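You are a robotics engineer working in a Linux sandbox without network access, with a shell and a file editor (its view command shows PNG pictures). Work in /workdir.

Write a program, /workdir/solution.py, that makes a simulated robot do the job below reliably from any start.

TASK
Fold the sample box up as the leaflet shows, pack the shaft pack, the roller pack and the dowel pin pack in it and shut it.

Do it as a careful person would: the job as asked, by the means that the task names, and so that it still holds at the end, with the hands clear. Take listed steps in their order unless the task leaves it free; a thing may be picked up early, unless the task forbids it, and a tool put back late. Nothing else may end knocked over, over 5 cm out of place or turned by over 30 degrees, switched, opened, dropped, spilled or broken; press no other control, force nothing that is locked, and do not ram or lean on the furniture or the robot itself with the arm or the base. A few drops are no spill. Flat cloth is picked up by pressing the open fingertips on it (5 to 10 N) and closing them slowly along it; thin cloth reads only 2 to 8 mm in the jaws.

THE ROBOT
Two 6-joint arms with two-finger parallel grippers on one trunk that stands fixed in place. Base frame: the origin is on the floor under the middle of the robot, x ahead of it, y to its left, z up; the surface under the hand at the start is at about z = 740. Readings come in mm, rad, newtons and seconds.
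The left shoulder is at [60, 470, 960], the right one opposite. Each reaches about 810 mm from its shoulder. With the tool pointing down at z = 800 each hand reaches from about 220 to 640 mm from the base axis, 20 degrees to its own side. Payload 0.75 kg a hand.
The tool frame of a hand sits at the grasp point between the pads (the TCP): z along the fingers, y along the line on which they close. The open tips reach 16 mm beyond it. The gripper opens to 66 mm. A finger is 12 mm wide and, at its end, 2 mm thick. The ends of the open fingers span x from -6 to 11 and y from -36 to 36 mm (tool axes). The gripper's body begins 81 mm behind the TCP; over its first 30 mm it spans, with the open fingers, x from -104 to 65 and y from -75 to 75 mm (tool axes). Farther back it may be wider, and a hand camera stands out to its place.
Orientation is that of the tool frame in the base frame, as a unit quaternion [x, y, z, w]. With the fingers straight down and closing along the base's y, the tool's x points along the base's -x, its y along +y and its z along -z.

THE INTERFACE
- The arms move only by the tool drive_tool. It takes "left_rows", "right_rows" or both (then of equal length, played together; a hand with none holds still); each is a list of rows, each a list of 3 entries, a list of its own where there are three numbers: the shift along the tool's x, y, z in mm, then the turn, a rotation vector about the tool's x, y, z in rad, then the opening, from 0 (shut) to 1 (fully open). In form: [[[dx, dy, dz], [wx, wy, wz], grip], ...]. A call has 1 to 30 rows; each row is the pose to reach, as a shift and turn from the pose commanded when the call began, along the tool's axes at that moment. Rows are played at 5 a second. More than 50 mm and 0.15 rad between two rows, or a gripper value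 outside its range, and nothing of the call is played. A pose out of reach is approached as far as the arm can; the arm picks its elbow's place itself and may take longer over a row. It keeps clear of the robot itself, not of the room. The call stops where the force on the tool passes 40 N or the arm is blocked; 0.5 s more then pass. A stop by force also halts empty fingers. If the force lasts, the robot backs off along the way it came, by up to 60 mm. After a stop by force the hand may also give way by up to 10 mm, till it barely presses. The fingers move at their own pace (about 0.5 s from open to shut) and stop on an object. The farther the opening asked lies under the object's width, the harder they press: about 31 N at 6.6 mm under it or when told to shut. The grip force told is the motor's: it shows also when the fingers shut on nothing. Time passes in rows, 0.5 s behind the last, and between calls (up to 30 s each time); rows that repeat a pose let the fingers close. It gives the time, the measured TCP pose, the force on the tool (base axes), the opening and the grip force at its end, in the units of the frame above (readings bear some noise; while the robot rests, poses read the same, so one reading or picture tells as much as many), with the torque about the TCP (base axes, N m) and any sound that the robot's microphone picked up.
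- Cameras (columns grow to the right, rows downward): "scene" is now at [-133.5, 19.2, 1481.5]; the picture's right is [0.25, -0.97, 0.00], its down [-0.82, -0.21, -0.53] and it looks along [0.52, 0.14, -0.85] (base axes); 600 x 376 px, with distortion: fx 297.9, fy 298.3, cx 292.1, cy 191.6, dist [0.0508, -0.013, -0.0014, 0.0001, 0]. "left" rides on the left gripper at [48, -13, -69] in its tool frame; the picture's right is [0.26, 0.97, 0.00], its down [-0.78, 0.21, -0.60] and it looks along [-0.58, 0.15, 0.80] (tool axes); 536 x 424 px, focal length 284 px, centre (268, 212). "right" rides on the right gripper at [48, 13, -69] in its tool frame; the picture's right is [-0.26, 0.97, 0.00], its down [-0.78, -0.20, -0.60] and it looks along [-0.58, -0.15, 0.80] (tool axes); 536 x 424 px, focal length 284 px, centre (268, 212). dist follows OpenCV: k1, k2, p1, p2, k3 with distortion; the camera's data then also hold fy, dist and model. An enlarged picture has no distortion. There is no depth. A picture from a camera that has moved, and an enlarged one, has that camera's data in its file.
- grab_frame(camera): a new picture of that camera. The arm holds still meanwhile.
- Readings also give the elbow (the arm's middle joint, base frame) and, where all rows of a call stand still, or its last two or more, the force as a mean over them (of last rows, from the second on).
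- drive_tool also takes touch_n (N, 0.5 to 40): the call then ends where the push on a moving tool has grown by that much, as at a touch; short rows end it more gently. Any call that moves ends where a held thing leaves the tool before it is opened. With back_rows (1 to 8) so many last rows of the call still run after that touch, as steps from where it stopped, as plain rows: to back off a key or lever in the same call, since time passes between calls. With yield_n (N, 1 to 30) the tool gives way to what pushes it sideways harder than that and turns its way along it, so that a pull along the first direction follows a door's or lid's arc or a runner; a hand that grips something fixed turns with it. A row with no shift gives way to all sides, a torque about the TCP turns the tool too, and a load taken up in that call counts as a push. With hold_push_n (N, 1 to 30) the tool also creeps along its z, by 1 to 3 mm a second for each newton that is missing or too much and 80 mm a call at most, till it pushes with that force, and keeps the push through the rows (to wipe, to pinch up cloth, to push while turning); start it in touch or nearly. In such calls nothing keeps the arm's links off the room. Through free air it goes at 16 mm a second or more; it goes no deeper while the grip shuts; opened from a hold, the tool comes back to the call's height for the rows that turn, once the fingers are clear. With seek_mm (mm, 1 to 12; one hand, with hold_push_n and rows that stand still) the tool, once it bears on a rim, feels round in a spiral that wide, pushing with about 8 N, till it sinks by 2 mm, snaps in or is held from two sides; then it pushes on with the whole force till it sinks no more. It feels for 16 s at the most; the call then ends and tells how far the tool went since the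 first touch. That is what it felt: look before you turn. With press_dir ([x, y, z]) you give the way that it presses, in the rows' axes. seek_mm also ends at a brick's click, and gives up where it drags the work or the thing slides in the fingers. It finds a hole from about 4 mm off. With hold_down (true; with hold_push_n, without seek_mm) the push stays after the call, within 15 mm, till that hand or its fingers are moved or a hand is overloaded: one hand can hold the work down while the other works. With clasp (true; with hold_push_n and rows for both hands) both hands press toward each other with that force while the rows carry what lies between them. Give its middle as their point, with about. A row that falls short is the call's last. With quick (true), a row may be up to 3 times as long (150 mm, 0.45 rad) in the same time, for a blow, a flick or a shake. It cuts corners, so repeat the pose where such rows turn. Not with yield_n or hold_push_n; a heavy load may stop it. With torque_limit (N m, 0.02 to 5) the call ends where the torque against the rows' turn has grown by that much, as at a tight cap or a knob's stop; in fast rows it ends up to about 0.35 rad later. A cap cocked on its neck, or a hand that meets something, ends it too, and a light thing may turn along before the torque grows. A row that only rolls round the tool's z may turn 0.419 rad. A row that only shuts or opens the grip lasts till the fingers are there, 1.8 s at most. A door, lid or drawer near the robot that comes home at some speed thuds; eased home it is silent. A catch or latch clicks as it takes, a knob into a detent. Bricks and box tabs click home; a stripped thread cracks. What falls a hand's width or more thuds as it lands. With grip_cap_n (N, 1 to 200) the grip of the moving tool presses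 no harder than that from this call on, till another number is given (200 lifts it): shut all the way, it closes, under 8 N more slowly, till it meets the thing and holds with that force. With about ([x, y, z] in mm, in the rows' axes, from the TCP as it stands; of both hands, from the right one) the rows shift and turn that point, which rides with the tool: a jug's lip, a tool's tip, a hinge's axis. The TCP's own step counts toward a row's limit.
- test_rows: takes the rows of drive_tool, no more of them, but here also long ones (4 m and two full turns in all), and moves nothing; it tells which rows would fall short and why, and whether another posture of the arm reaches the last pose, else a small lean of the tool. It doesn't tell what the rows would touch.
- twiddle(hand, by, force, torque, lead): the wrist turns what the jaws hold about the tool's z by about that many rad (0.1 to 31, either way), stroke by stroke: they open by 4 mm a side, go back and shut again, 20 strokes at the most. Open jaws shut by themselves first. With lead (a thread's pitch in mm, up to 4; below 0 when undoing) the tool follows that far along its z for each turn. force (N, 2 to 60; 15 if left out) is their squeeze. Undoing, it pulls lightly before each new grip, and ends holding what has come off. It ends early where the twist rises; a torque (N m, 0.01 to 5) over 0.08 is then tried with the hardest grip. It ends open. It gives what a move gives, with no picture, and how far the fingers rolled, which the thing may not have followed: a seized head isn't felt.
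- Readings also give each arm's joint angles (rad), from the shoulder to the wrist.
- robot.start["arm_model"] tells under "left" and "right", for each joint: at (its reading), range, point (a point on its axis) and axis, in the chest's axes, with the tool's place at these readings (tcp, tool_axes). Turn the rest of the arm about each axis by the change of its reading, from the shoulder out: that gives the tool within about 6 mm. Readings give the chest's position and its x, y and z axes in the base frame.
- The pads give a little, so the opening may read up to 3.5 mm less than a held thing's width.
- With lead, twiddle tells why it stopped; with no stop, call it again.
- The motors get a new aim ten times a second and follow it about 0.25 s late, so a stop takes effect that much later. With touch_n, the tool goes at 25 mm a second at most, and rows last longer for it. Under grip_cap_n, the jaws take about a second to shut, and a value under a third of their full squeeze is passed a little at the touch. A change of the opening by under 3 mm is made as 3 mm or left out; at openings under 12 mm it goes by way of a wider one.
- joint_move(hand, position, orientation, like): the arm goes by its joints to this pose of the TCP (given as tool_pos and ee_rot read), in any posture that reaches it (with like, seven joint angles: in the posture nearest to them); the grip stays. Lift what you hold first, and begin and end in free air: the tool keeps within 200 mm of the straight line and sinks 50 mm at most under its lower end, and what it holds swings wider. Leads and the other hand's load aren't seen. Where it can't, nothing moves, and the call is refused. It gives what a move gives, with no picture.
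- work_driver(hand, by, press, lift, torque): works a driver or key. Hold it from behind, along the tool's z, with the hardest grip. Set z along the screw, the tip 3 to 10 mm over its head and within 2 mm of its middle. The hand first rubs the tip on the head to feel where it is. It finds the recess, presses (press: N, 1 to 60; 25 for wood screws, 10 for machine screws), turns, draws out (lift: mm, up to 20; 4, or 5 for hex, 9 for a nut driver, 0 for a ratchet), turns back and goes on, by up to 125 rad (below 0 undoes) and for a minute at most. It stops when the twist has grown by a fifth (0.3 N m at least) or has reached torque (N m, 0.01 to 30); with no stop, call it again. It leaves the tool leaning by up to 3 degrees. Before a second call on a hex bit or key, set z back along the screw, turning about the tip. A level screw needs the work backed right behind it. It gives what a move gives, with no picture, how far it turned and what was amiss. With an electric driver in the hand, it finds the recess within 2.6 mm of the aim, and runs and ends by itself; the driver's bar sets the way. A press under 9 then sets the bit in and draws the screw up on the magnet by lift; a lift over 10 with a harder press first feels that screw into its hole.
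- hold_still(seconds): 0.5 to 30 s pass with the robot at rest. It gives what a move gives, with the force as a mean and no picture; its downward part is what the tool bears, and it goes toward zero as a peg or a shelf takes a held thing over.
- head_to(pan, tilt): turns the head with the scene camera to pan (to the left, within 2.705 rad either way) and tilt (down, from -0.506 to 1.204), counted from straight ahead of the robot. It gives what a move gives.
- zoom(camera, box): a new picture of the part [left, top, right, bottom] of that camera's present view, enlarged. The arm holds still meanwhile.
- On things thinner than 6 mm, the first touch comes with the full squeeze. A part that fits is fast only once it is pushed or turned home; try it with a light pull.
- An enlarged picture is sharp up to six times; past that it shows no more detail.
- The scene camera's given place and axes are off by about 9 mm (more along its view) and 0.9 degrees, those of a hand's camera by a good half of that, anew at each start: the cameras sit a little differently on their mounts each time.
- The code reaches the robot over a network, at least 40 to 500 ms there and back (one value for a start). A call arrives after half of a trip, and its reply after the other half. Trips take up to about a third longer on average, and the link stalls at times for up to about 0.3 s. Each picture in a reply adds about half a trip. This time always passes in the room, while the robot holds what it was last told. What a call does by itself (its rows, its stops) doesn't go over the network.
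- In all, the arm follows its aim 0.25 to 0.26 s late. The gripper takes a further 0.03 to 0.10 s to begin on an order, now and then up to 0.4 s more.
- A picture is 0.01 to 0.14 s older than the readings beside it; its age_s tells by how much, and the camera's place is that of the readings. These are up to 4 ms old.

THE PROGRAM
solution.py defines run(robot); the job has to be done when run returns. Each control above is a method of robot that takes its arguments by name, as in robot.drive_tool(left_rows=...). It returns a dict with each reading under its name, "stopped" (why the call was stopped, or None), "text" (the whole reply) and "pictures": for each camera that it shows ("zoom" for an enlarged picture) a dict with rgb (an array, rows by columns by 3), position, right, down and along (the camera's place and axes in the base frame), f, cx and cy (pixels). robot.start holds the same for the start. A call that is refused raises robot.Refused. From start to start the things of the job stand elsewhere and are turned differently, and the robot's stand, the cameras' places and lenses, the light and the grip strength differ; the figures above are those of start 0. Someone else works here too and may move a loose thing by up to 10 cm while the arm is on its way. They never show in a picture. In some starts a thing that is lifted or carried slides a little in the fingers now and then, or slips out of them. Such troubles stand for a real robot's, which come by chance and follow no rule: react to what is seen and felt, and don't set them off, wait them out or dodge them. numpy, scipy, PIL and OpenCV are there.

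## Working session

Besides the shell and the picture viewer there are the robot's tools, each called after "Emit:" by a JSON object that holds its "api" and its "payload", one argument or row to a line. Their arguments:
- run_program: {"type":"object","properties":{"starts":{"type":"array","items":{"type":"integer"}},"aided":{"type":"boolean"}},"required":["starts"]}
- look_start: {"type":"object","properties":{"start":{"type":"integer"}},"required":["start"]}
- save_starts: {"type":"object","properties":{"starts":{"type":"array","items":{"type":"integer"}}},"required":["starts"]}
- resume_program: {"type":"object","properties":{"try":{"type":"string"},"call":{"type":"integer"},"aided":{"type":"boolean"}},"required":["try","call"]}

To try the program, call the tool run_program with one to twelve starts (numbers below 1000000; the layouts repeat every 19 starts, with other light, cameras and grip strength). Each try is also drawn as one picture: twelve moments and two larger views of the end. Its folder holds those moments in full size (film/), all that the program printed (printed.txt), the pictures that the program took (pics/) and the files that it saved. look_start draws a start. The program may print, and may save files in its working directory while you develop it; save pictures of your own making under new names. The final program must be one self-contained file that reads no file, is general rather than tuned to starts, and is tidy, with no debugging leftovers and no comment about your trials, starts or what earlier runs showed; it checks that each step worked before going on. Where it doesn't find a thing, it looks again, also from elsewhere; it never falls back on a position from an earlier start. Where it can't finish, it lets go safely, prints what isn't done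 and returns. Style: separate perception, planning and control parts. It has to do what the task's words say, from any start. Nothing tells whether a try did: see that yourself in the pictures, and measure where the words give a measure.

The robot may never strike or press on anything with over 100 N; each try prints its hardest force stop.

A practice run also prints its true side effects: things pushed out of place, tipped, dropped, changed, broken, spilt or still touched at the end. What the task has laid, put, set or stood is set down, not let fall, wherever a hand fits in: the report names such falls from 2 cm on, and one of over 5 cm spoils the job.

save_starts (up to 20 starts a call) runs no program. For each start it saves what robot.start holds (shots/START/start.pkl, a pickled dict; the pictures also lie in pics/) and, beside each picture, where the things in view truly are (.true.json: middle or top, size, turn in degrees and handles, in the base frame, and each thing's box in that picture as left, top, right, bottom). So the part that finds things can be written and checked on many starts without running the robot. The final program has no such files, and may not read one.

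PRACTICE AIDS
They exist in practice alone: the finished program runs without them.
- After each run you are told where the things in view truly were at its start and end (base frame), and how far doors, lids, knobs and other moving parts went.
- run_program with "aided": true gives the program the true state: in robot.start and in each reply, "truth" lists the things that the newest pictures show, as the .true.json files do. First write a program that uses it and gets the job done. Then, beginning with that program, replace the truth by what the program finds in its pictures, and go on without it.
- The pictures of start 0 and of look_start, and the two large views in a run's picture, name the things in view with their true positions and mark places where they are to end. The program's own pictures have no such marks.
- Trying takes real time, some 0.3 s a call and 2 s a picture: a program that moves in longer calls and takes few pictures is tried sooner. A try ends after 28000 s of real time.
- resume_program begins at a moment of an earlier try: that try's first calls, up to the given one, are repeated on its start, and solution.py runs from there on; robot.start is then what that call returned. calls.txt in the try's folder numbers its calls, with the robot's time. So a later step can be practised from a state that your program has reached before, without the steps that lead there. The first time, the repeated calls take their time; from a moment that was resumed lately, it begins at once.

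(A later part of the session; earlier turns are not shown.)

```bash
cd /workdir && cat src/job.py src/eyes.py
```

```text
class Job:
    """The steps of the leaflet, each checked in a picture and repeated where it didn't work."""

    # Camera poses that show the arms' errors: turn from the arm's own direction, tilt, roll and stretch.
    SURVEY = ((0, 0, 0, 520), (-35, 15, 0, 400), (0, 25, -40, 500), (20, -15, -70, 440), (40, 20, 0, 380), (0, 10, 40, 520), (-8, 22, 85, 420))
    # Where the working hand looks to see a panel: u, v and tilt.
    VIEWS = {"sideR": (90, 20, 10), "sideL": (-90, 20, 10), "earBR": (60, 40, 10), "earBL": (-60, 40, 10), "earFR": (60, -90, 10),
             "earFL": (-60, -90, 10), "inner": (0, -120, 10), "front": (0, -100, 10), "flap": (0, 230, 0), "wingR": (70, 150, 0), "wingL": (-70, 150, 0)}
    FLAT, TRAY = ["sideR", "sideL", "back ears", "front ears", "front"], ["back", "wingR", "wingL", "flap", "packs", "lid"]
    TRIES = 5

    def __init__(self, robot):
        self.robot, self.world = robot, World()
        self.control, self.room = Control(robot, self.world), Room(self.world)
        self.eyes, self.hands = Eyes(robot, self.world, self.control), Hands(self.world, self.control, self.room)
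        self.unsurveyed = {hand: list(self.SURVEY) for hand in HANDS}
        self.shapes = []

    def steps(self):
        return {"find the things": self.look_round, "put the packs aside": self.park_packs, "raise the sides": self.raise_sides,
                "fold the ears in": self.fold_ears, "lock the front wall": self.fold_front, "raise the back wall": self.raise_back,
                "fold the wings and the flap": self.fold_lid, "pack the box": self.pack, "shut the lid": self.shut}

    def look(self, name, **doubts):
        """Fits the box in a picture; where it isn't as expected, finds it with the scene camera first."""
        if not self.eyes.see_box(name, **doubts):
            if not self.eyes.find_box(self.shapes):
                raise Stopped("the box isn't in sight")
            self.eyes.see_box(name, **doubts)

    def inspect(self, panel, **doubts):
        self.hands.stand_back(worker(panel), *self.VIEWS[panel])
        self.look(worker(panel), **doubts)

    def seek_box(self, anywhere):
        """Looks for the box with the head straight ahead, then turned to either side."""
        for pan in (0.0, 0.35, -0.35):
            self.control.call(self.robot.head_to, pan=pan, tilt=1.0)
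            if self.eyes.find_box(self.shapes, anywhere or pan != 0):
                return
        raise Stopped("the box isn't in sight")

    def seek_packs(self, names):
        """Looks for packs all over the table: with the scene camera, then with each hand's."""
        missing = self.eyes.see_packs(names)
        for hand in HANDS[::-1]:
            if missing:
                for T in self.room.lookouts(hand):
                    if missing:
                        self.hands.travel(hand, T)
                        cam = self.eyes.picture(hand)
                        missing = [name for name in missing if not self.eyes.note_pack(cam, name)]
                self.hands.rest(hand)
        if missing:
            raise Stopped(f"the {missing[0]} isn't in sight")

    def look_round(self):
        for hand in HANDS:
            self.hands.rest(hand)
        self.seek_box(anywhere=True)
        self.eyes.see_room()
        for hand in HANDS:
            self.survey(hand)
        self.eyes.see_room()
        self.seek_packs(list(PACKS))

    def survey(self, hand):
        """Looks at the blank from all the postures that can be had, to learn where the hand truly is."""
        for view in list(self.unsurveyed[hand]):
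            T = self.room.survey_view(hand, *view)
            if self.room.slack(hand, T) >= 0:
                self.hands.travel(hand, T)
                self.look(hand)
                self.unsurveyed[hand].remove(view)
        self.hands.rest(hand)

    def look_at_pack(self, name):
        """Looks at a pack from close by, till it is well in view; where it isn't there, all over the table."""
        for lengthwise in (1, 1, 0, 0, 1):
            aimed = self.world.packs[name]
            self.hands.travel("right", self.room.pack_view(aimed, lengthwise))
            pack = self.eyes.note_pack(self.eyes.picture("right"), name)
            if pack and pack.seen > 0.5 and gap(pack.pose, aimed.pose)[0] < 30:
                return
            if not pack:
                self.hands.rest("right")
                self.seek_packs([name])
        raise Stopped(f"the {name} isn't in sight")

    def move_pack(self, name, goal, height):
        """Takes a pack from where it was seen last to the goal, or shoves it to where it can be taken, and looks where it has got to."""
        hands, pack, way = self.hands, self.world.packs[name], self.room.transfer(name, goal, height > 10)
        if way is None:
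            if self.room_round(name) > -20:
                raise Stopped(f"the {name} lies badly in the box")
            hand, start, end = self.room.shove(name)
            hands.shove(hand, start, end)
            pack.pose = shift(0.7 * (end - start)[:3, 3]) @ pack.pose
        else:
            take, drawn_in, put, opening = way
            hands.approach("right", take, opening, 1.5, hover=38)
            if self.eyes.still_there(name) and hands.take_pack(take, drawn_in, pack.size[1], height):
                hands.carry_pack(put, height)
                if (height < WALL or self.eyes.see_box("scene")) and hands.lower_pack(put, height):
                    pack.pose = goal
                else:
                    hands.carry_pack(drawn_in, height)
                    hands.lower_pack(drawn_in, height)
                hands.release_pack(pack.size[1] + 8)
        self.look_at_pack(name)

    def park_packs(self):
        seen = None
        for _ in range(16):
            move = self.room.next_to_park()
            if move is None:
                return
            if move[0] == seen:
                self.move_pack(*move, 48)
            else:
                seen = move[0]
                self.look_at_pack(seen)
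        raise Stopped("the packs are still in the way")

    def bring(self, stage):
        """Moves the box, if need be, to where the hands can do this stage."""
        W, flat = self.world, stage in self.FLAT
        if self.room.ease(W.box(), [stage]) >= -2:
            return
        stages = self.FLAT if flat else self.TRAY
        goal, stages = self.room.stand(stages[stages.index(stage):])
        for _ in range(7):
            if self.room.ease(W.box(), stages) >= min(0, self.room.ease(goal, stages) - 6):
                return
            self.hands.let_go()
            if flat:
                self.hands.drag(goal)
            else:
                self.hands.carry(goal)
            self.hands.stand_back("right", 0, -120)
            self.look("scene")
            self.look("right")
        if self.room.ease(W.box(), [stage]) < -12:
            raise Stopped("the box can't be brought within reach")

    def hold(self, name, panel):
        """Has the other hand hold the blank down for work on this panel."""
        if self.hands.held != name:
            self.hands.let_go()
            self.hands.hold(name)
            self.inspect(panel)

    def lift(self, panel, enough=13):
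        for squeeze in (11, 12, 14, 9, 12, None):
            if self.world.angle(panel) - self.world.sigma(panel) >= enough:
                return
            if squeeze:
                if self.hands.held == "base front":
                    self.hands.let_go()
                self.hands.lift_edge(panel, squeeze)
                self.inspect(panel)
        raise Stopped("an edge doesn't come off the table")

    def bend(self, panel, hold, rest, least):
        """Bends a panel up till it stays at the rest angle, or at the least one."""
        W, peak, self.shapes = self.world, peak_for(rest), [{panel: angle} for angle in range(0, 121, 15)]
        for _ in range(4):
            if W.angle(panel) >= least:
                return
            self.bring(panel)
            if hold == "back wall":
                self.hold(hold, panel)
            self.lift(panel)
            self.hold(hold, panel)
            self.hands.push_over(panel, peak)
            self.inspect(panel)
            if W.angle(panel) > 0.6 * rest:
                peak = min(peak + peak_for(rest) - peak_for(W.angle(panel)), 174)
        if W.angle(panel) < least - 4:
            raise Stopped("a panel doesn't stay folded")

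    def raise_sides(self):
        self.bring("sideR")
        for hand, other in (HANDS, HANDS[::-1]):
            if len(self.unsurveyed[hand]) > 1:
                self.hands.rest(other)
                self.survey(hand)
        for side in ("sideR", "sideL"):
            self.bend(side, "base front", 92, 81)

    def fold_ears(self):
        for ear in ("earBL", "earBR", "earFL", "earFR"):
            self.shapes = [{ear: angle} for angle in range(-40, 101, 20)]
            for _ in range(3):
                if self.world.angle(ear) < 60:
                    self.bring("back ears" if "B" in ear else "front ears")
                    self.hold("base front" if "B" in ear else "base back", ear)
                    self.hands.fold_ear(ear)
                    self.inspect(ear, ear=ear)
            if self.world.angle(ear) < 60:
                raise Stopped("an ear doesn't stay folded")

    def fold_front(self):
        W, hands, self.shapes = self.world, self.hands, FRONTS
        for _ in range(9):
            if W.angle("front") > 82 and W.angle("top") + W.angle("inner") > 150:
                return W.expect(**{crease: (angle, 0.05) for crease, angle in LOCKED.items()})
            self.bring("front")
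            self.hold("base back", "front")
            if W.angle("top") + W.angle("inner") > 45:
                hands.roll_front()
            elif W.angle("front") > 14:
                hands.fold_knee()
            else:
                W.expect(top=(0, 0.05))
                self.lift("inner", 9)
                hands.curl_front()
            hands.stand_back("right", *self.VIEWS["front"])
            self.look("scene", shapes=FRONTS)
            self.look("right")
        raise Stopped("the tabs don't click into their slots")

    def raise_back(self):
        self.shapes = LIDS
        for _ in range(3):
            self.bring("back")
            self.hold("tray", "flap")
            self.lift("flap")
            self.hands.raise_back()
            self.hands.stand_back("left", 0, 200, 10, 260)
            self.look("left")
            self.look("scene")
            if self.world.angle("back") > 9:
                return
        raise Stopped("the back wall doesn't come up")

    def fold_lid(self):
        for panel, rest, least in (("wingR", 96, 87), ("wingL", 96, 87), ("flap", 65, 55)):
            self.bend(panel, "back wall", rest, least)
        self.hands.let_go()
        self.hands.rest("left")

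    def room_round(self, name):
        """How far a pack lies from the nearest wall of the tray; negative where it isn't inside."""
        u, v, _ = apply(inv(self.world.box()), self.world.packs[name].corners()).T
        return min(93.5 - np.abs(u).max(), v.min() + 70, 76 - v.max())

    def pack(self):
        self.shapes = LIDS
        for name in PACKS:
            for _ in range(4):
                if self.room_round(name) < 8:
                    self.hands.stand_back("right", 0, -20)
                    self.look("right")
                    self.bring("packs")
                    self.bring("lid")
                    self.look_at_pack(name)
                    self.move_pack(name, berth(self.world.box(), name), 5 if self.room_round(name) > -4 else 76)
            if self.room_round(name) < 4:
                raise Stopped(f"the {name} isn't in the box")
        self.hands.press_down(TOP_PRESS, hover=10, force=31)

    def shut(self):
        W, hands = self.world, self.hands
        for _ in range(4):
            if W.angle("back") + W.angle("lid") > 175:
                return
            self.bring("lid")
            hands.stand_back("right", 0, -60)
            self.look("right")
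            if W.angle("back") + W.angle("lid") > 163:
                hands.press_down(LID_PRESS, hover=48, force=6)
            else:
                hands.swing_lid()
                self.look("scene")
                hands.tuck_flap()
                hands.leave_lid()
            for hand in HANDS:
                hands.rest(hand)
            self.look("scene", shapes=LIDS)
        raise Stopped("the lid doesn't stay shut")

    def attempt(self, step):
        """Does a step. After a mishap the hands get clear, look at everything again and take the step up from there."""
        for count in range(self.TRIES):
            try:
                if count:
                    self.start_over()
                return step()
            except Stopped as trouble:
                if count == self.TRIES - 1:
                    raise
                print(f"Trying again, since {trouble}.")

    def start_over(self):
        self.hands.withdraw()
        if self.world.packs:
            self.seek_box(anywhere=False)
            self.eyes.see_packs(list(PACKS))


class Eyes:
    """Takes pictures and brings the world up to date with them."""

    PACK_AREAS = (cuboid(200, 640, -400, 130, TABLE, TABLE), cuboid(200, 700, -600, -130, TABLE, TABLE), cuboid(200, 700, -150, 350, TABLE, TABLE))

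    def __init__(self, robot, world, control):
        self.robot, self.world, self.control, self.scene = robot, world, control, None

    def picture(self, name, box=None):
        """A new picture, with the parts that the robot itself hides marked."""
        reply = self.robot.zoom(camera=name, box=box) if box else self.robot.grab_frame(camera=name)
        cam = Camera(reply["pictures"]["zoom" if box else name])
        if name in HANDS:
            cam.hand, cam.q = name, self.control.arms[name].q.copy()
        to_camera = inv(self.world.camera(cam))
        for hand, arm in self.control.arms.items():
            tool = to_camera @ self.control.tool(hand)
            grow = cam.f[0] * (0.035 if hand == name else 0.012)
            for side in (1, -1):
                cam.block(apply(tool, finger_corners(side, arm.width)), grow)
            if hand != name:
                for body in HAND_BODY:
                    cam.block(apply(tool, body), grow)
                elbow, wrist = forward(hand, arm.q)[1][2:4]
                for link in ((SHOULDER[hand], elbow), (elbow, wrist)):
                    cam.block(apply(to_camera, np.vstack([end + cuboid(-32, 32, -32, 32, -32, 32) for end in link])), grow)
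        if name == "scene":
            cam.block(apply(to_camera, TRUNK_PLATE), 3)
        return cam

    def overview(self):
        self.scene = self.picture("scene")
        return TopView(self.scene, self.world.camera(self.scene))

    def close_up(self, points):
        """An enlarged scene picture that takes in these points."""
        px, size = self.scene.project(points, self.world.camera(self.scene)), self.scene.size
        half = size / 2 * np.clip(((px.max(0) - px.min(0) + 16) / size).max(), 0.2, 1.0)
        middle = np.clip((px.max(0) + px.min(0)) / 2, half, size - half)
        return self.picture("scene", [int(c) for c in (*(middle - half), *(middle + half))])

    def box_picture(self, name):
        if name in HANDS:
            return self.picture(name)
        frames = fold(self.world.angles())
        return self.close_up(np.vstack([apply(self.world.box() @ frames[n], p.corners) for n, p in PANELS.items()]))

    def see_box(self, name, shapes=(), ear=None):
        """Fits the box in a new picture. It may have one of the shapes instead of the expected one, and the ear may stand anywhere."""
        W, cam = self.world, self.box_picture(name)
        before = W.x.copy(), W.P.copy()
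        if shapes:
            W.guess_shape(cam, shapes)
        if ear:
            W.guess_ear(cam, ear)
        if W.see_box(cam):
            return True
        W.x, W.P = before
        return False

    def find_box(self, shapes, anywhere=False):
        """Looks for the box with the scene camera, round its last place or all over the table."""
        W, known, view = self.world, self.world.box(), self.overview()
        radius, spread = (1000, 180) if anywhere else (200, 40)
        yaws = yaw_of(known) + np.arange(-spread, spread, 2.5)
        finds = [view.find_box({**W.angles(), **shape}, known[:2, 3], radius, yaws) for shape in ({}, *shapes)]
        for T in (max(finds, key=lambda find: find[1])[0], known):
            W.place(T, 14, 3)
            if self.see_box("scene", shapes):
                return True
        return False

    def see_room(self):
        view = self.overview()
        self.world.leaflet, self.world.table_end = view.find_leaflet(), view.find_table_end()

    def note_pack(self, cam, name):
        """Looks for a pack in a picture. Walls of the box that stand before its last known place may hide part of it."""
        W, blocked = self.world, cam.blocked.copy()
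        T, known = W.camera(cam), W.packs.get(name)
        for panel, frame in fold(W.angles()).items():
            frame = W.box() @ frame
            if known and abs(frame[2, 2]) < 0.7 and apply(inv(frame), [T[:3, 3], known.pose[:3, 3]])[:, 2].prod() < 0:
                cam.block(apply(inv(T) @ frame, PANELS[panel].corners), 2)
        pack = find_pack(cam, T, name, W.floor)
        cam.blocked = blocked
        if pack and pack.seen > 0.25:
            W.packs[name] = pack
            return pack
        return None

    def still_there(self, name):
        """Whether the right hand, just over a pack, sees it where it was."""
        known = self.world.packs[name]
        pack = self.note_pack(self.picture("right"), name)
        if pack and gap(pack.pose, known.pose)[0] < 9 and abs(pack.pose[:3, 0] @ known.pose[:3, 1]) < 0.17:
            self.world.packs[name] = known
            return True
        return False

    def see_packs(self, names):
        """Looks for packs with the scene camera; gives those that it didn't find."""
        for area in self.PACK_AREAS:
            if names:
                cam = self.close_up(area)
                names = [name for name in names if not self.note_pack(cam, name)]
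        return names
```

```bash
cd /workdir && cat src/vision.py src/dev.py
```

```text
def without_cast(rgb):
    """The picture with its greys made neutral."""
    few = rgb[::4, ::4]
    grey = few[(few.min(-1) > 0.8 * few.max(-1)) & (few.max(-1) > 45)]
    return rgb / np.median(grey / grey.mean(1, keepdims=True), 0) if len(grey) > 300 else rgb


class Camera:
    """A picture with its lens and its pose (camera frame: x right, y down, z along the view)."""

    def __init__(self, picture):
        self.rgb, self.hand, self.q = picture["rgb"], None, None
        axes = np.column_stack([picture["right"], picture["down"], picture["along"]])
        self.T = pose(Rotation.from_matrix(axes).as_matrix(), picture["position"])
        self.f = np.array([picture["f"], picture.get("fy", picture["f"])])
        self.c = np.array([picture["cx"], picture["cy"]])
        self.dist = picture.get("dist")
        self.size = np.array(self.rgb.shape[1::-1])
        self.smooth = without_cast(cv2.GaussianBlur(self.rgb.astype(np.float32), (0, 0), 0.7))
        self.brown = self.smooth[..., 0] - self.smooth[..., 2]
        self.blocked = np.zeros(self.rgb.shape[:2], np.uint8)

    def pixels(self, q):
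        """Pixels of points given in the camera frame."""
        n = q[..., :2] / np.maximum(q[..., 2:], 1.0)
        if self.dist is not None:
            k1, k2, p1, p2, k3 = self.dist
            x, y = n[..., 0], n[..., 1]
            r2 = np.minimum(x * x + y * y, 2.5)
            g = 1 + k1 * r2 + k2 * r2 ** 2 + k3 * r2 ** 3
            n = np.stack([x * g + 2 * p1 * x * y + p2 * (r2 + 2 * x * x), y * g + p1 * (r2 + 2 * y * y) + 2 * p2 * x * y], -1)
        return n * self.f + self.c - 0.5

    def project(self, points, T=None):
        return self.pixels(apply(inv(self.T if T is None else T), points))

    def on_level(self, px, T, z):
        """The points at height z that these pixels show."""
        K = np.array([[self.f[0], 0, self.c[0] - 0.5], [0, self.f[1], self.c[1] - 0.5], [0, 0, 1]])
        n = cv2.undistortPoints(np.asarray(px, float)[:, None], K, None if self.dist is None else np.array(self.dist, float))[:, 0]
        rays = np.pad(n, ((0, 0), (0, 1)), constant_values=1) @ T[:3, :3].T
        return T[:3, 3] + rays * (z - T[2, 3]) / np.minimum(rays[:, 2:], -0.05)

    def outline(self, q):
        """The outline in the picture of a convex body, its corners given in the camera frame."""
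        near = 8.0
        front, rear = q[q[:, 2] >= near], q[q[:, 2] < near]
        if not len(front):
            return np.full((3, 1, 2), -100, np.int32)
        cuts = [a + (b - a) * (a[2] - near) / (a[2] - b[2]) for a in front for b in rear]
        return cv2.convexHull(np.clip(np.round(self.pixels(np.vstack([front] + cuts))), -2e4, 2e4).astype(np.int32))

    def block(self, q, grow):
        """Marks a convex body as hiding what lies behind it."""
        hull = self.outline(q)
        cv2.fillConvexPoly(self.blocked, hull, 1)
        cv2.polylines(self.blocked, [hull], True, 1, 2 * int(grow) + 1)

    def open_at(self, px):
        """Which of these pixels lie in the picture with nothing in the way."""
        return (px > 3).all(-1) & (px < self.size - 4).all(-1) & (sample(self.blocked, np.atleast_2d(px)[None])[0] == 0)


def sample(image, px):
    px = np.asarray(px, np.float32)
    return cv2.remap(image, px[..., 0], px[..., 1], cv2.INTER_LINEAR, borderMode=cv2.BORDER_REPLICATE)


def delta(x):
    return pose(rot(x[3:6]), x[:3])


def edge_strength(brown, px, normal, reach, width):
    """How much the card's colour ends at each offset along the normals: rows of values from 0 to 1."""
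    offsets = np.arange(-reach - width, reach + width + 0.01, 0.5)
    along = normal[:, ::-1] * [1, -1]
    spots = px[:, None] + offsets[None, :, None] * normal[:, None]
    profile = sum(sample(brown, spots + k * along[:, None]) for k in (-1.5, 0, 1.5)) / 3
    n = int(2 * width)
    total = np.cumsum(np.pad(profile, ((0, 0), (1, 0))), 1)
    means = (total[:, n:] - total[:, :-n]) / n
    inside, outside = means[:, :-n - 1], means[:, n + 1:]
    return offsets[n:-n], np.clip((inside - outside) / (np.abs(inside) + 14), 0, 1) * np.clip(inside / 18, 0, 1)


def card_colour(rgb):
    """1 where a pixel has the card's colour, -1 where it is grey."""
    return np.clip(((rgb[..., 0] - rgb[..., 2]) / (rgb.max(-1) + 8) - 0.2) * 10, -1, 1)


def silhouette(cam, T, frames):
    """The pixels that the card covers, seen by the camera at T in the box frame."""
    mask, to_camera = np.zeros_like(cam.blocked), inv(T)
    for name, frame in frames.items():
        cv2.fillConvexPoly(mask, cam.outline(apply(to_camera @ frame, PANELS[name].corners)), 1)
    return mask


def rim_contrast(cam, T, frames, panel):
    """Mean contrast across a panel's raised cut edges, where the camera would see them against other card."""
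    own = (RIM_PANEL == panel) & RIM_CUT
    points = apply(frames[panel], RIM_POINT[own] + UP * CARD / 2)
    px = cam.project(points, T)
    along = cam.project(points + RIM_ALONG[own] @ frames[panel][:3, :3].T, T) - px
    length = np.linalg.norm(along, axis=1, keepdims=True) + 1e-9
    scale = cam.f[0] / np.maximum(apply(inv(T), points)[:, 2:], 25)
    across = along[:, ::-1] * [1, -1] / length * scale
    profile = sample(cam.smooth, px[:, None] + np.linspace(-4, 4, 17)[:, None] * across[:, None])
    red = profile[:, 2:-2, 0] + 12
    contrast = np.minimum(1 - red.min(1) / red.max(1), 0.35) * (card_colour(profile[:, [0, -1]]).min(1) > 0)
    weight = (length / scale)[:, 0] * cam.open_at(px) * (points[:, 2] > 15) * ~hidden_by_card(T[:3, 3], points, RIM_PANEL[own], frames)
    return float(contrast @ weight / (weight.sum() + 2))


def rim_points(frames, index, flat):
    """Where places on the flat blank, belonging to these rim samples, are in the box frame."""
    F = np.array(list(frames.values()))[RIM_INDEX[index]]
    return np.einsum("nij,nj->ni", F[:, :3, :3], flat) + F[:, :3, 3]


def visible_rim(cam, T, frames):
    """The rim samples that the camera (at T in the box frame) sees against the table.

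    Gives their indices, their places on the flat blank, their pixels, their normals in the picture and their weights."""
    eye, every = T[:3, 3], slice(None)
    low, high = (rim_points(frames, every, RIM_POINT + UP * z) for z in (0, CARD))
    facing = ((eye - low) * (high - low)).sum(1) / CARD / np.linalg.norm(eye - low, axis=1)
    flat = RIM_POINT + np.outer(facing > 0, UP * CARD)
    points = rim_points(frames, every, flat)
    depth, px = apply(inv(T), points)[:, 2:], cam.project(points, T)
    along, out = (cam.project(rim_points(frames, every, flat + step), T) - px for step in (RIM_ALONG, RIM_OUT))
    length = np.linalg.norm(along, axis=1, keepdims=True) + 1e-9
    normal = along[:, ::-1] * [1, -1] / length
    normal *= np.sign((normal * out).sum(1, keepdims=True))
    beyond = px + normal * (4.5 * cam.f[0] / np.maximum(depth, 25) + 1)
    far, near = sample(silhouette(cam, T, frames), [beyond, px + 2 * normal]) == 0
    bare = np.where(RIM_CUT, far | (RIM_PANEL == "base"), far & near)
    index = np.flatnonzero((np.abs(facing) > 0.12) & (depth[:, 0] > 25) & cam.open_at(px) & bare)
    index = index[~hidden_by_card(eye, points[index], RIM_PANEL[index], frames)]
    return index, flat[index], px[index], normal[index], np.minimum(length[index, 0] * 1.25, 1.0)


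def fit_rim(cam, state, root, scales=(5, 3, 2, 1.3, 1.0, 1.0)):
    """Fits y (prior: zero, covariance root @ root.T) so that the model's rim meets the card's edges in the picture.

    state(y) gives the camera's pose in the box frame and the crease angles."""
    size = len(root)
    unit_steps = np.linalg.norm(root, axis=1) * 0.01
    z = np.zeros(size)
    for scale in (None,) + tuple(scales):
        y = root @ z
        T, angles = state(y)
        frames = fold(angles)
        index, flat, px, normal, share = visible_rim(cam, T, frames)
        if len(index) < 8:
            return None
        columns = []
        for k, h in enumerate(unit_steps):
            moved, bent = state(y + np.eye(size)[k] * h)
            nudged = cam.project(rim_points(frames if bent == angles else fold(bent), index, flat), moved)
            columns.append(((nudged - px) * normal).sum(1) / h)
        J = np.column_stack(columns) @ root
        if scale is None:
            reach = int(np.clip(2.5 * np.percentile(np.linalg.norm(J, axis=1), 90), 12, 80))
            z = search_rim(J, share, *edge_strength(cam.brown, px, normal, reach, 2.5))
            continue
        offsets, strength = edge_strength(cam.brown, px, normal, math.ceil(3 * scale), 1.5 if scale < 3 else 2.5)
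        step = np.zeros(size)
        for _ in range(5):
            p = strength ** 3 * np.exp(-0.5 * ((offsets - (J @ step)[:, None]) / scale) ** 2)
            mass = p.sum(1)
            target = (p * offsets).sum(1) / (mass + 1e-9)
            hit = share * mass / (mass + 0.02)
            H = J.T @ (J * hit[:, None]) / (2 * scale ** 2) + np.eye(size)
            step = np.linalg.solve(H, J.T @ (hit * target) / (2 * scale ** 2) - z)
        z = z + step
    return dict(y=root @ z, cov=root @ np.linalg.inv(H) @ root.T, surprise=float(z @ z), score=hit.sum() / share.sum(), count=hit.sum())


def search_rim(J, share, offsets, strength):
    """Evolves random guesses (in units of the prior's spread) toward the best overall match."""
    size, rng = J.shape[1], np.random.default_rng(0)
    guesses = np.vstack([np.zeros(size), rng.normal(size=(1500, size))])
    rows = np.arange(len(J))
    for blur in (12, 8, 5, 3, 2):
        kernel = np.exp(-0.5 * (np.arange(-4 * blur, 4 * blur + 1) / (2.0 * blur)) ** 2)
        wide = np.pad(strength, ((0, 0), (4 * blur, 4 * blur)))
        field = np.max([wide[:, k:k + len(offsets)] * w for k, w in list(enumerate(kernel))[::max(1, blur // 3)]], 0)
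        field[:, [0, -1]] = 0
        columns = np.clip(np.round((guesses @ J.T - offsets[0]) * 2).astype(int), 0, len(offsets) - 1)
        merit = np.minimum(field, 0.5)[rows, columns] @ share - 0.25 * (guesses ** 2).sum(1)
        best = guesses[np.argsort(-merit)[:40]]
        width = np.linalg.cholesky(np.linalg.inv(J.T @ J / len(J) / (0.7 * blur) ** 2 * size / 2 + 4 * np.eye(size)))
        guesses = np.vstack([best, best[rng.integers(0, 40, 900) * rng.integers(0, 41, 900) // 40] + rng.normal(size=(900, size)) @ width.T])
    return best[0]


class World:
    """One Kalman filter over the box's pose, its creases, the arms' joint offsets and the cameras' mounts."""

    BOX, SCENE = slice(0, 6), slice(6, 12)
    ARM = {"left": slice(12, 25), "right": slice(25, 38)}
    FOLDS = slice(38, 38 + len(CREASES))

    def __init__(self):
        arm = [0.012, 0.012, 0.012, 0.035, 0.035, 0.045] + [4.0] * 3 + [0.007] * 3 + [0.004]
        spread = [300, 300, 0.1, 2e-4, 2e-4, 1.0] + [7, 7, 10, 0.012, 0.012, 0.012] + arm + arm + [0.05] * len(CREASES)
        self.x = np.zeros(len(spread))
        self.P = np.diag(np.square(spread))
        self.x[:3] = 400, 0, TABLE
        self.packs, self.leaflet, self.table_end = {}, None, None

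    def box(self, x=None):
        x = self.x if x is None else x
        return pose(rot(UP * x[5]) @ rot([x[3], x[4], 0]), x[:3])

    def angles(self, x=None):
        return dict(zip(CREASES, (self.x if x is None else x)[self.FOLDS].tolist()))

    def at(self, u, v, z=0.0):
        return apply(self.box(), (u, v, z))

    def floor(self, x, y):
        """Height of what lies flat at a place: the card, or else the table."""
        spot = apply(inv(self.box()), [(x, y, TABLE + CARD / 2)])
        return TABLE + CARD * (card_distance(spot, self.angles()) < 1)

    def angle(self, crease):
        return self.angles()[crease]

    def sigma(self, crease):
        k = self.FOLDS.start + CREASES.index(crease)
        return math.sqrt(self.P[k, k])

    def reset(self, k, value, spread):
        self.x[k] = value
        self.P[k, :] = self.P[:, k] = 0
        self.P[k, k] = spread ** 2

    def expect(self, **creases):
        """Sets what is believed of creases that were moved: name=(degrees, spread)."""
        for name, (value, spread) in creases.items():
            self.reset(self.FOLDS.start + CREASES.index(name), value, spread)

    def place(self, T, mm, degrees):
        """Sets what is believed of the box's pose after it may have moved."""
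        for k, value, spread in ((0, T[0, 3], mm), (1, T[1, 3], mm), (5, math.atan2(T[1, 0], T[0, 0]), math.radians(degrees))):
            self.reset(k, value, spread)

    def nudge(self, mm=2.0, degrees=1.0):
        self.place(self.box(), mm, degrees)

    def joint_error(self, hand, q, x=None):
        """What has to be added to the joint readings to get the true angles."""
        p = (self.x if x is None else x)[self.ARM[hand]]
        error = p[:6].copy()
        error[1] += p[12] * (0.75 * math.sin(q[1] + CRANK) + 0.35 * math.sin(q[1] + q[2]) - 0.85)
        return error

    def tool(self, hand, q, read, x=None):
        """True tool pose from the joint angles and the tool pose that were read."""
        return forward(hand, q + self.joint_error(hand, q, x))[0] @ inv(forward(hand, q)[0]) @ read

    def camera(self, cam, x=None):
        x = self.x if x is None else x
        if cam.hand is None:
            return cam.T @ delta(x[self.SCENE])
        return self.tool(cam.hand, cam.q, cam.T, x) @ delta(x[self.ARM[cam.hand]][6:12])

    def guess_ear(self, cam, ear):
        """An ear shows against other card only: takes the angle at which its cut edges show best."""
        T, angles = inv(self.box()) @ self.camera(cam), self.angles()
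        self.expect(**{ear: (max(range(-48, 125, 4), key=lambda a: rim_contrast(cam, T, fold({**angles, ear: a}), ear)), 5)})

    def guess_shape(self, cam, shapes):
        """Takes the one of these sets of crease angles whose outline covers the card's colour best, unless the expected one does about as well."""
        T, angles = inv(self.box()) @ self.camera(cam), self.angles()
        card = card_colour(cam.smooth) * (cam.blocked == 0)

        def cover(shape):
            return card[silhouette(cam, T, fold({**angles, **shape})) > 0].sum()

        best = max(shapes, key=cover)
        if cover(best) < cover({}) + 0.02 * abs(cover({})):
            best = {crease: angles[crease] for crease in best}
        self.expect(**{crease: (angle, max(self.sigma(crease), 7)) for crease, angle in best.items()})

    def see_box(self, cam):
        """Fits the box in a picture and takes the result in, if enough of the rim was found."""
        T0, angles = inv(self.box()) @ self.camera(cam), self.x[self.FOLDS].copy()
        free = np.flatnonzero(np.diag(self.P)[self.FOLDS] > 0.01)

        def observed(x):
            D = inv(T0) @ inv(self.box(x)) @ self.camera(cam, x)
            return np.r_[D[:3, 3], rotvec(D[:3, :3]), (x[self.FOLDS] - angles)[free]]

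        def state(y):
            bent = angles.copy()
            bent[free] += y[6:]
            return T0 @ delta(y), dict(zip(CREASES, bent.tolist()))

        H = self.jacobian(observed)
        noise = [0.5] * 3 + [0.0015] * 3 if cam.hand else [0.3] * 3 + [0.0004] * 3
        S = H @ self.P @ H.T + np.diag(np.square(noise + [0.3] * len(free)))
        fit = fit_rim(cam, state, np.linalg.cholesky(S))
        if fit is None or fit["score"] < 0.57 or fit["count"] < 25 or fit["surprise"] > 70:
            return None
        K = self.P @ H.T @ np.linalg.inv(S)
        self.x = self.x + K @ fit["y"]
        self.P = self.P - K @ (S - fit["cov"]) @ K.T
        self.P = (self.P + self.P.T) / 2
        return fit

    def jacobian(self, function):
        base = function(self.x)
        return np.column_stack([(function(self.x + step) - base) / 1e-4 for step in np.eye(len(self.x)) * 1e-4])

import pickle, time, builtins, base64, zlib, traceback, sys, os
_f=open('log.txt','w')
def log(*a,**k): builtins.print(*a,**k,file=_f,flush=True)
np.set_printoptions(suppress=True,linewidth=200,precision=1)
TN={'left side':'sideL','right side':'sideR','left front ear':'earFL','right front ear':'earFR','left back ear':'earBL','right back ear':'earBR','front wall':'front','wall top':'top','inner wall':'inner','back wall':'back','lid':'lid','lid flap':'flap','left lid wing':'wingL','right lid wing':'wingR'}
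class Spy:
    def __init__(s,robot): s.r=robot; s.n=0; s.start=robot.start; s.Refused=robot.Refused; s.truth={}; s.fresh={}; s.t=0; s.note(robot.start)
    def note(s,r):
        s.t=r.get('clock',s.t)
        if r.get('pictures'):
            s.pic=r['pictures']
            if r.get('truth'): s.fresh={t['name'].replace('sample box ',''):t for t in r['truth']}; s.truth.update(s.fresh)
    def __getattr__(s,name):
        def f(**kw):
            try: r=getattr(s.r,name)(**kw)
            except Exception as e: log('   REFUSED',s.n,name,e); raise
            finally: s.n+=1
            s.note(r)
            ex=[(k,v) for k,v in r.items() if not k.startswith(('left_','right_','text','truth','chest','head','pictures','stopped','clock','left joints','right joints','stops so far','taken'))]
            if r.get('stopped'): ex.append(r['stopped'])
            if ex and name not in('zoom','test_rows'): log('   EXTRA',s.n,ex)
            return r
        return f
    def angles(s): return {TN[k]:v['now'] for k,v in s.fresh.items() if k in TN and 'now' in v}
    def tell(s):
        b=s.fresh.get('sample box',{})
        return f"{b.get('centre')} {b.get('yaw')} {b.get('tilt')} "+' '.join(f"{k}={v:.0f}" for k,v in s.angles().items() if abs(v)>0.5)
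def felt(C,h):
    a=C.arms[h]; qc=joints_near(h,a.command,a.q)
    if qc is None: return np.zeros(3)
    tau=(qc+lag(a.q,a.way)-a.q)*STIFFNESS; w=1/np.array([0.12,1.5,1.0,0.4,0.4,0.1])
    return np.linalg.lstsq(levers(h,a.q,a.step.at)*w[:,None],tau*w,rcond=None)[0]
def caller():
    f=sys._getframe(2)
    while f.f_code.co_name in('go','settle','g','play','travel','approach','wedge','press','rise','look','see_box','inspect'): f=f.f_back
    return f'{f.f_code.co_name}:{f.f_lineno}'
def show(C,tag,*hands):
    for h in hands or HANDS:
        a=C.arms[h];T=C.tool(h);Bi=inv(C.world.box());R=Bi[:3,:3]
        log(f"   .{C.robot.n} {tag} {h[0]} tip={apply(Bi@T,[0,0,TIP])} d={R@C.miss(h)} f={R@felt(C,h)} w={a.width}")
def draw_fit(cam,T,angles,name=None,up=1):
    im=cv2.resize(cam.rgb,None,fx=up,fy=up,interpolation=cv2.INTER_CUBIC).copy()
    fr=fold(angles); idx,flat,px,*_=visible_rim(cam,T,fr)
    if len(idx):
        for p in px: cv2.circle(im,tuple(np.round((p+0.5)*up-0.5).astype(int).tolist()),1,(0,255,0),-1)
    cs,_=cv2.findContours(cv2.resize(cam.blocked,None,fx=up,fy=up),cv2.RETR_LIST,cv2.CHAIN_APPROX_SIMPLE); cv2.drawContours(im,cs,-1,(255,0,0),1)
    if name: cv2.imwrite(name,im[:,:,::-1])
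    return im
def world_state(W): return dict(vars(W),x=W.x.copy(),P=W.P.copy(),packs={n:dict(vars(p)) for n,p in W.packs.items()})
def set_world(W,st): vars(W).update(st); W.x=W.x.copy(); W.P=W.P.copy(); W.packs={n:Pack(**p) for n,p in st['packs'].items()}
def cam_state(cam): return {k:v for k,v in vars(cam).items() if k not in('smooth','brown')}
def cam_from(st):
    cam=Camera.__new__(Camera); vars(cam).update(st); cam.smooth=without_cast(cv2.GaussianBlur(cam.rgb.astype(np.float32),(0,0),0.7)); cam.brown=cam.smooth[...,0]-cam.smooth[...,2]; return cam
def wrap(cls,name):
    def deco(new):
        old=getattr(cls,name)
        def g(self,*a,**k): return new(old,self,*a,**k)
        setattr(cls,name,g)
    return deco
def instrument(spy):
    os.makedirs('d',exist_ok=True)
    @wrap(Control,'play')
    def g(old,C,paths,*a,**k):
        tag=caller()
        try: return old(C,paths,*a,**k)
        finally: show(C,tag,*paths)
    @wrap(Eyes,'picture')
    def g(old,E,*a,**k):
        cam=old(E,*a,**k); E.last=cam
        pickle.dump(dict(cam=cam_state(cam),world=world_state(E.world),truth=spy.fresh),open(f'd/{spy.n:04d}.pkl','wb'))
        return cam
    @wrap(World,'see_box')
    def g(old,W,cam):
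        fit=old(W,cam); t=spy.angles(); b=spy.fresh.get('sample box')
        draw_fit(cam,inv(W.box())@W.camera(cam),W.angles(),f'd/fit{spy.n:04d}.jpg')
        err=f"err={np.r_[W.x[:2]-b['centre'][:2],yaw_of(W.box())-b['yaw']]}" if b else ''
        log(f"  #{spy.n} t={spy.t:.0f} {caller()} {cam.hand or 'scene'}",'NOFIT' if fit is None else f"s={fit['score']:.2f} n={fit['count']:.0f} z={fit['surprise']:.0f}",np.r_[W.x[:2],yaw_of(W.box())],err,
            ' '.join(f"{k}={v:.0f}"+(f"~{W.sigma(k):.0f}" if W.sigma(k)>1.5 else '')+(f"/{t[k]:.0f}" if k in t and abs(t[k]-v)>2 else '') for k,v in W.angles().items() if abs(v)>1 or abs(t.get(k,0))>1))
        return fit
    @wrap(Eyes,'see_box')
    def g(old,E,*a,**k):
        r=old(E,*a,**k); W=E.world
        if MEND:
            bad={k:(v,2) for k,v in spy.angles().items() if abs(v-W.angle(k)-(W.angle('base') if k=='back' else 0))>12 and not(k=='back' and W.angle('base')>1)}
            if bad: log('  MENDED',bad); W.expect(**bad)
        return r
    @wrap(World,'guess_ear')
    def g(old,W,cam,ear):
        old(W,cam,ear); log(f'  guess {ear} {W.angle(ear)} /',spy.angles().get(ear))
    @wrap(World,'guess_shape')
    def g(old,W,cam,shapes):
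        a=W.angles(); old(W,cam,shapes)
        if a!=W.angles(): log('  RESHAPED',{k:(round(a[k]),round(v)) for k,v in W.angles().items() if v!=a[k]})
    @wrap(Eyes,'still_there')
    def g(old,E,name):
        r=old(E,name)
        if not r: log('  NOT THERE',name)
        return r
    @wrap(Eyes,'note_pack')
    def g(old,E,cam,name):
        p=old(E,cam,name); t=spy.fresh.get(name)
        log(f"  #{spy.n} {name} {cam.hand or 'scene'}",p and f"{np.r_[p.pose[:3,3],yaw_of(p.pose)]} m={p.match:.2f} seen={p.seen:.2f} h={p.size[2]}",
            (f"err={np.r_[p.pose[:2,3]-t['centre'][:2],(yaw_of(p.pose)-t['yaw']+90)%180-90]} z={t['centre'][2]}" if p else f"TRUE {t['centre']}") if t else '')
        return p
    @wrap(Eyes,'see_room')
    def g(old,E):
        old(E); log('  room',E.world.leaflet if E.world.leaflet is None else E.world.leaflet.ravel(),E.world.table_end)
    @wrap(Room,'stand')
    def g(old,R,stages):
        T,st=old(R,stages); log('  stand',np.r_[T[:2,3],yaw_of(T)],st,round(R.ease(T,st))); return T,st
    for name in ('drag','carry','lift_edge','push_over','fold_ear','curl_front','fold_knee','roll_front','seat_front','press_down','raise_back','take_pack','lower_pack','withdraw','swing_lid','tuck_flap','leave_lid','hold','shove'):
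        def make(name):
            @wrap(Hands,name)
            def g(old,H,*a,**k):
                log(f'> {name}',*[np.r_[x[:3,3],bearing(-x[:,0]),np.degrees(np.arccos(np.clip(-x[2,2] if x[2,2]<0.9 else 1,-1,1)))] if isinstance(x,np.ndarray) else x for x in a],f'#{spy.n} t={spy.t:.0f}')
                r=old(H,*a,**k)
                if name in PEEK: spy.grab_frame(camera='scene'); log('  peek',spy.tell())
                if r is not None: log('  ->',r)
                return r
        make(name)
PEEK=()
MEND=False
print=log
def checkpoint(J,name):
    C=J.control
    st=dict(n=C.robot.n,name=name,world=world_state(J.world),arms={h:dict(vars(a),step=vars(a.step)) for h,a in C.arms.items()},clicks=C.clicks,held=J.hands.held,
            job={k:v for k,v in vars(J).items() if k not in('robot','world','control','room','eyes','hands')},scene=J.eyes.scene and dict(cam_state(J.eyes.scene),rgb=np.zeros((1,1,3),np.uint8),blocked=None))
    pickle.dump(st,open(f'ck_{name}.pkl','wb')); log(f'== checkpoint {name} call {C.robot.n} t={C.robot.t}')
def restore(J,blob):
    st=pickle.loads(zlib.decompress(base64.b64decode(blob))); C=J.control
    set_world(J.world,st['world']); C.robot.n=st['n']; vars(J).update(st['job']); C.clicks=st['clicks']; J.hands.held=st['held']; J.eyes.scene=cam_from(st['scene'])
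    for h,d in st['arms'].items(): vars(C.arms[h]).update(dict(d,step=Step(**d['step'])))
    return st['name']
def run_stages(robot,last=None):
    spy=Spy(robot); instrument(spy); J=Job(spy); J.TRIES=3; done=restore(J,RESUME) if RESUME else None
    try:
        for f in J.steps().values():
            if done:
                if f.__name__==done: done=None
                continue
            J.attempt(f) if hasattr(J,'attempt') else f()
            checkpoint(J,f.__name__)
            if f.__name__==last: break
    except Exception:
        log(traceback.format_exc()); show(J.control,'fail')
    log('END',spy.t,spy.tell())
```

```bash
cd /workdir && ./sm 57 14 | cut -c1-260; cat mk lg mv_
```

```text
## start20: drag:6 l.inner:2 p.sideL:2 l.sideR:2 take_pack:3 withdraw:2 p.sideR:2 lower_pack:3 l.sideL:2 
 EXTRA 242 ['stopped in row 2 (left hand): force at 40 N 
 #256 t=367 bend:2092 left NOFIT [418.4 6.7 -0.1] err=[-49.6 -3.3 -0.1]
 EXTRA 390 ['stopped in row 4 (left hand): force at 40 N 
Trying again, since the left wrist would have to swing round.
Trying again, since the left wrist would have to swing round.
<run_path>.Stopped: the left wrist would have to swing round
END 600.9 [416.0, 4.0, 741.0] 0.0 0 inner=84 top=9 front=9
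== checkpoint fold_ears call 329 t=494.4
## start21: roll_front:6 drag:9 l.inner:4 l.sideR:2 take_pack:3 curl_front:2 seat_front:2 withdraw:2 p.sideR:2 lower_pack:3 
 RESHAPED {'front': (52, 20), 'top': (30, 32), 'inner': (82, 85)}
 EXTRA 561 ['stopped in row 2 (right hand): force at 40 N 
 EXTRA 563 ['stopped in row 2 (right hand): force at 41 N 
 EXTRA 566 ['stopped in row 2 (right hand): force at 40 N 
 -> False
 RESHAPED {'front': (52, 90), 'top': (30, 79), 'inner': (82, 101)}
 #599 t=1008 fold_front:2135 scene NOFIT [406.5 4.2 1.7] err=[ 5.5 -93.8 -1.3] front=90~8 top=79~12/10 inner=101~12/86
 RESHAPED {'front': (52, 9), 'top': (30, 9), 'inner': (82, 85)}
 EXTRA 621 ['stopped in row 2 (right hand): force at 40 N 
 EXTRA 624 ['stopped in row 2 (right hand): force at 41 N 
 #630 t=1058 fold_front:2135 scene NOFIT [400.8 -1.2 5.4] err=[ 0.8 -27.2 -0.6] front=52~8/27 top=30~12/10 inner=82~12/86
 RESHAPED {'front': (52, 20), 'top': (30, 32), 'inner': (82, 85)}
<run_path>.Stopped: the tabs don't click into their slots
END 1057.6 [400.0, 26.0, 742.0] 6.0 0 front=27 inner=86 top=10
== checkpoint fold_ears call 255 t=431.0
## start22: drag:3 l.inner:2 p.sideL:2 take_pack:6 f.earBL:2 p.sideR:2 lower_pack:6 
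 NOT THERE roller pack
 EXTRA 186 ['stopped in row 2 (left hand): force at 46 N 
 #203 t=293 fold_ears:2115 left NOFIT [417.6 165.3 -11.9] err=[-34.4 49.3 1.1]
 EXTRA 355 [('heard', 'click, click')]
END 894.7 [372.0, -51.0, 741.0] 1.0 0 
== checkpoint shut call 572 t=894.7
## start23: drag:5 l.inner:2 p.sideL:2 take_pack:7 f.earBL:2 p.sideR:2 lower_pack:7 
 EXTRA 194 ['stopped in row 2 (left hand): force at 46 N 
 #212 t=348 fold_ears:2115 left NOFIT [409.3 166.1 1.6] err=[-57.7 17.1 8.6]
 EXTRA 379 [('heard', 'click, click')]
 NOT THERE shaft pack
END 1077.0 [410.0, -86.0, 741.0] 1.0 0 
== checkpoint shut call 634 t=1077.0
#!/usr/bin/env python3
"""mk exp.py [run-number stage]: builds solution.py (with a checkpoint embedded for resume_program)"""
import sys,glob,base64,zlib,pickle,subprocess,os
os.chdir('/workdir')
blob=None
if len(sys.argv)>2:
    f=glob.glob(f'runs/{int(sys.argv[2]):03d}_*/ck_{sys.argv[3]}.pkl'); f=[x for x in f if len(sys.argv)<5 or f'start{sys.argv[4]}/' in x][0]
    raw=open(f,'rb').read(); blob=base64.b64encode(zlib.compress(raw)).decode(); print('resume',os.path.dirname(f),'call',pickle.loads(raw)['n'])
parts=['base','model','vision','survey','eyes','control','plan','room','hands','job','dev']
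src=''.join(open(f'src/{p}.py').read() for p in parts if os.path.exists(f'src/{p}.py'))+f'RESUME={blob!r}\n'+open(sys.argv[1]).read()
open('solution.py','w').write(src); compile(src,'solution.py','exec'); subprocess.run('date')
#!/bin/bash
# lg RUN START [from-regex] [n]: log without single moves
f=$(ls -d /workdir/runs/$(printf %03d $1)_start$2)/log.txt
grep -v "^   \." $f | awk -v p="${3:-.}" '$0~p{f=1} f' | grep -v "^  File\|^    " | sed -E 's/ (side|ear[BF])[LR]=[-0-9~\/]+//g; s/ front=90 top=79(\/[0-9]+)? inner=101(\/[0-9]+)?/ F\1/; s/ +/ /g; s/:[0-9]+ / /; s/(\.[0-9])[0-9]{4,}/\1/g' | cut -c1-${W:-170} | head -${4:-60}
#!/bin/bash
# mv_ RUN START from to: log with single moves
sed -n "/$3/,/$4/p" /workdir/runs/$(printf %03d $1)_start$2/log.txt | sed -E "s/ (${X:-side|ear[BF]})[LR]=[-0-9~\/]+//g; s/ +/ /g; s/\[ /[/g; s/ \]/]/g; s/ [a-z_]+:([0-9]+)/ \1/" | cut -c1-${W:-130} | head -${5:-40}
```

```bash
cd /workdir && X=zzz W=220 ./mv_ 57 22 "fold_ear earBL" "fold_ear earBR" 50; grep -n "#18[0-9]\|#17[0-9]" runs/057_start22/log.txt | cut -c1-220
```

```text
> fold_ear earBL #192 t=271
 .194 1739 l tip=[-108.6 109.8 14.7] d=[-0.1 0.7 2.6] f=[0.8 -0.6 -0.9] w=65.9
 .195 1740 l tip=[-21.5 65.4 12.6] d=[-4. -1.7 0.5] f=[1.4 -0.9 0.] w=65.9
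 .196 1741 l tip=[-54.1 119.6 81.6] d=[-4.6 1.4 -0.6] f=[3. -1.5 -1.2] w=65.9
 .197 1744 l tip=[-98.8 132.2 36.2] d=[-0. 3.1 1.2] f=[-1.3 -0.9 0.1] w=30.0
 .198 1745 l tip=[-83.6 47.9 34.4] d=[-4.8 -0.2 -0.5] f=[0.3 -0.8 1.8] w=47.6
 .199 1746 l tip=[-79.5 47.3 35.2] d=[-0.8 -0.9 0.3] f=[0.2 -0.4 2.4] w=47.6
 .200 1747 l tip=[-91.4 43.8 37.1] d=[0.9 1.1 -0.5] f=[-1.7 0.7 3.3] w=16.8
 .201 1748 l tip=[-70.1 43.1 111.5] d=[-2.6 0.4 -1.] f=[0.5 -0.2 2.5] w=65.5
 guess earBL 116.0 / -5.7
 #203 t=293 2115 left NOFIT [417.6 165.3 -11.9] err=[-34.4 49.3 1.1] sideR=89/91 earBR=-39 earFR=-39/-27 sideL=95~3 earBL=116~5/-6 earFL=-42
 #205 t=293 808 scene s=0.86 n=181 z=3 [451.3 110.9 -13.5] err=[-0.7 -5.1 -0.5] sideR=89/91 earBR=-39 earFR=-39/-27 sideL=95~2 earBL=86~8/-6 earFL=-40
 guess earBL -4.0 / -5.7
 #206 t=293 2115 left s=0.93 n=113 z=1 [451.3 110.4 -13.6] err=[-0.7 -5.6 -0.6] sideR=89/91 earBR=-38 earFR=-39/-27 sideL=94 earBL=-5 earFL=-40
 stand [400.6 3.2 2.1] ['back ears', 'front ears', 'front'] 14
 .207 1613 r tip=[-45.6 -1.1 159.3] d=[8.3 10.9 54.3] f=[0.5 2.9 -20.7] w=2.7
 .209 1615 r tip=[-27.9 -247.8 103.2] d=[-1.6 -3.8 -1.4] f=[1.3 2.8 0.6] w=65.9
> drag [400.6 3.2 740. -177.9 0.] #209 t=303
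 .212 1677 l tip=[-1.7 191. 18.6] d=[-1.7 1. 0.6] f=[2.9 -0.5 -3.2] w=65.5
 .212 1677 r tip=[-2.5 -141. 21.] d=[-2.5 -1. 0.8] f=[0.7 1.2 -0.9] w=65.9
 .213 1677 l tip=[-1.8 191.5 3.] d=[-1.8 1.5 0.] f=[-0.1 -0.2 -3.5] w=65.5
 .213 1677 r tip=[-2.5 -141.5 7.2] d=[-2.5 -1.5 1.9] f=[3. 6. -10.] w=65.5
 .214 1683 l tip=[-16.4 175.6 3.] d=[-2.2 -0.1 0.] f=[-0.9 -0.3 -3.5] w=65.5
 .214 1683 r tip=[-3.5 -151.7 7.3] d=[-1.4 2.3 2.] f=[0.8 -1. -7.4] w=65.9
 .215 1687 l tip=[-17.1 175.7 103.] d=[-0.6 0.1 -2.] f=[-1.6 1.6 3.] w=65.5
 .215 1687 r tip=[-4.5 -153.5 104.8] d=[-1. -1.8 -2.4] f=[-2.5 -2.2 5.3] w=65.9
 #217 t=317 2057 scene s=0.93 n=287 z=21 [410.8 14.9 -3.] err=[-4.2 -3.1 -1.] sideR=89 earBR=-38/-33 earFR=-36 sideL=94 earBL=-5 earFL=-40
 #218 t=317 2058 right s=0.77 n=111 z=8 [411.1 13.8 -2.9] err=[-3.9 -4.2 -0.9] sideR=89 earBR=-38/-33 earFR=-36 sideL=94 earBL=-5 earFL=-40
> hold base front #218 t=317
 .220 1654 r tip=[-1.3 -60.7 19.7] d=[-1.3 -0.7 -2.1] f=[-2.2 -3. 4.5] w=2.3
 .221 1654 r tip=[0.7 -57.8 10.8] d=[0.7 2.2 3.9] f=[-1.7 -2.7 -15.4] w=2.3
 #223 t=324 2067 left s=0.75 n=100 z=5 [413.7 15.2 -2.7] err=[-3.3 -5.8 -0.7] sideR=89/91 earBR=-38 earFR=-36/-30 sideL=94 earBL=-5 earFL=-40
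> fold_ear earBL #223 t=324
 .225 1739 l tip=[-109.1 109.3 13.4] d=[-0.6 0.2 1.2] f=[1.5 -1.8 -1.7] w=65.5
 .226 1740 l tip=[-19.1 67.7 11.8] d=[-1.6 0.6 -0.4] f=[0.1 -0.8 1.7] w=65.5
 .227 1741 l tip=[-53.6 117.6 79.4] d=[-4.1 -0.5 -2.7] f=[-2.8 4.2 7.7] w=65.5
 .228 1744 l tip=[-100.9 129.1 35.8] d=[-0.6 -0. 0.8] f=[-3.5 4.3 6.2] w=29.6
 .229 1745 l tip=[-83.3 47.9 35.7] d=[-3. -0.2 0.6] f=[2. -3. -1.7] w=47.6
 .230 1746 l tip=[-81. 46.6 36.1] d=[-0.8 -1.5 1.1] f=[0.7 -1. -1.5] w=47.6
 .231 1746 l tip=[-79.2 48.5 35.5] d=[1. 0.4 0.5] f=[0.1 -0.5 -0.8] w=47.6
 .232 1747 l tip=[-90.9 45.1 37.6] d=[1.3 2.3 -0.1] f=[-1.6 1.5 2.8] w=16.8
 .233 1748 l tip=[-67.9 45.2 112.1] d=[-0.4 2.5 -0.5] f=[0.9 -1.6 -0.6] w=65.5
 guess earBL 92.0 / 86.0
 #235 t=348 2115 left s=0.78 n=108 z=6 [414. 15.2 -2.9] err=[-3. -4.8 -0.9] sideR=88/91 earBR=-37 earFR=-36/-30 sideL=88/86 earBL=92~5/86 earFL=-40
> fold_ear earBR #235 t=348
156:  #173 t=241 hold:2067 left s=0.88 n=107 z=0 [407.2 170.9 -10.5] err=[ 0.2 -6.1 -0.5] sideR=89/91 earBR=-39 earFR=-39 sideL=16
157:> push_over sideL 160.8695652173913 #173 t=241
163:  #181 t=255 bend:2092 left s=0.84 n=105 z=11 [408.8 169.3 -11.2] err=[ 0.8 -5.7 -0.2] sideR=89/91 earBR=-39 earFR=-39 sideL=79/82 earBL=-35 earFL=-34
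164:> push_over sideL 174 #181 t=255
```

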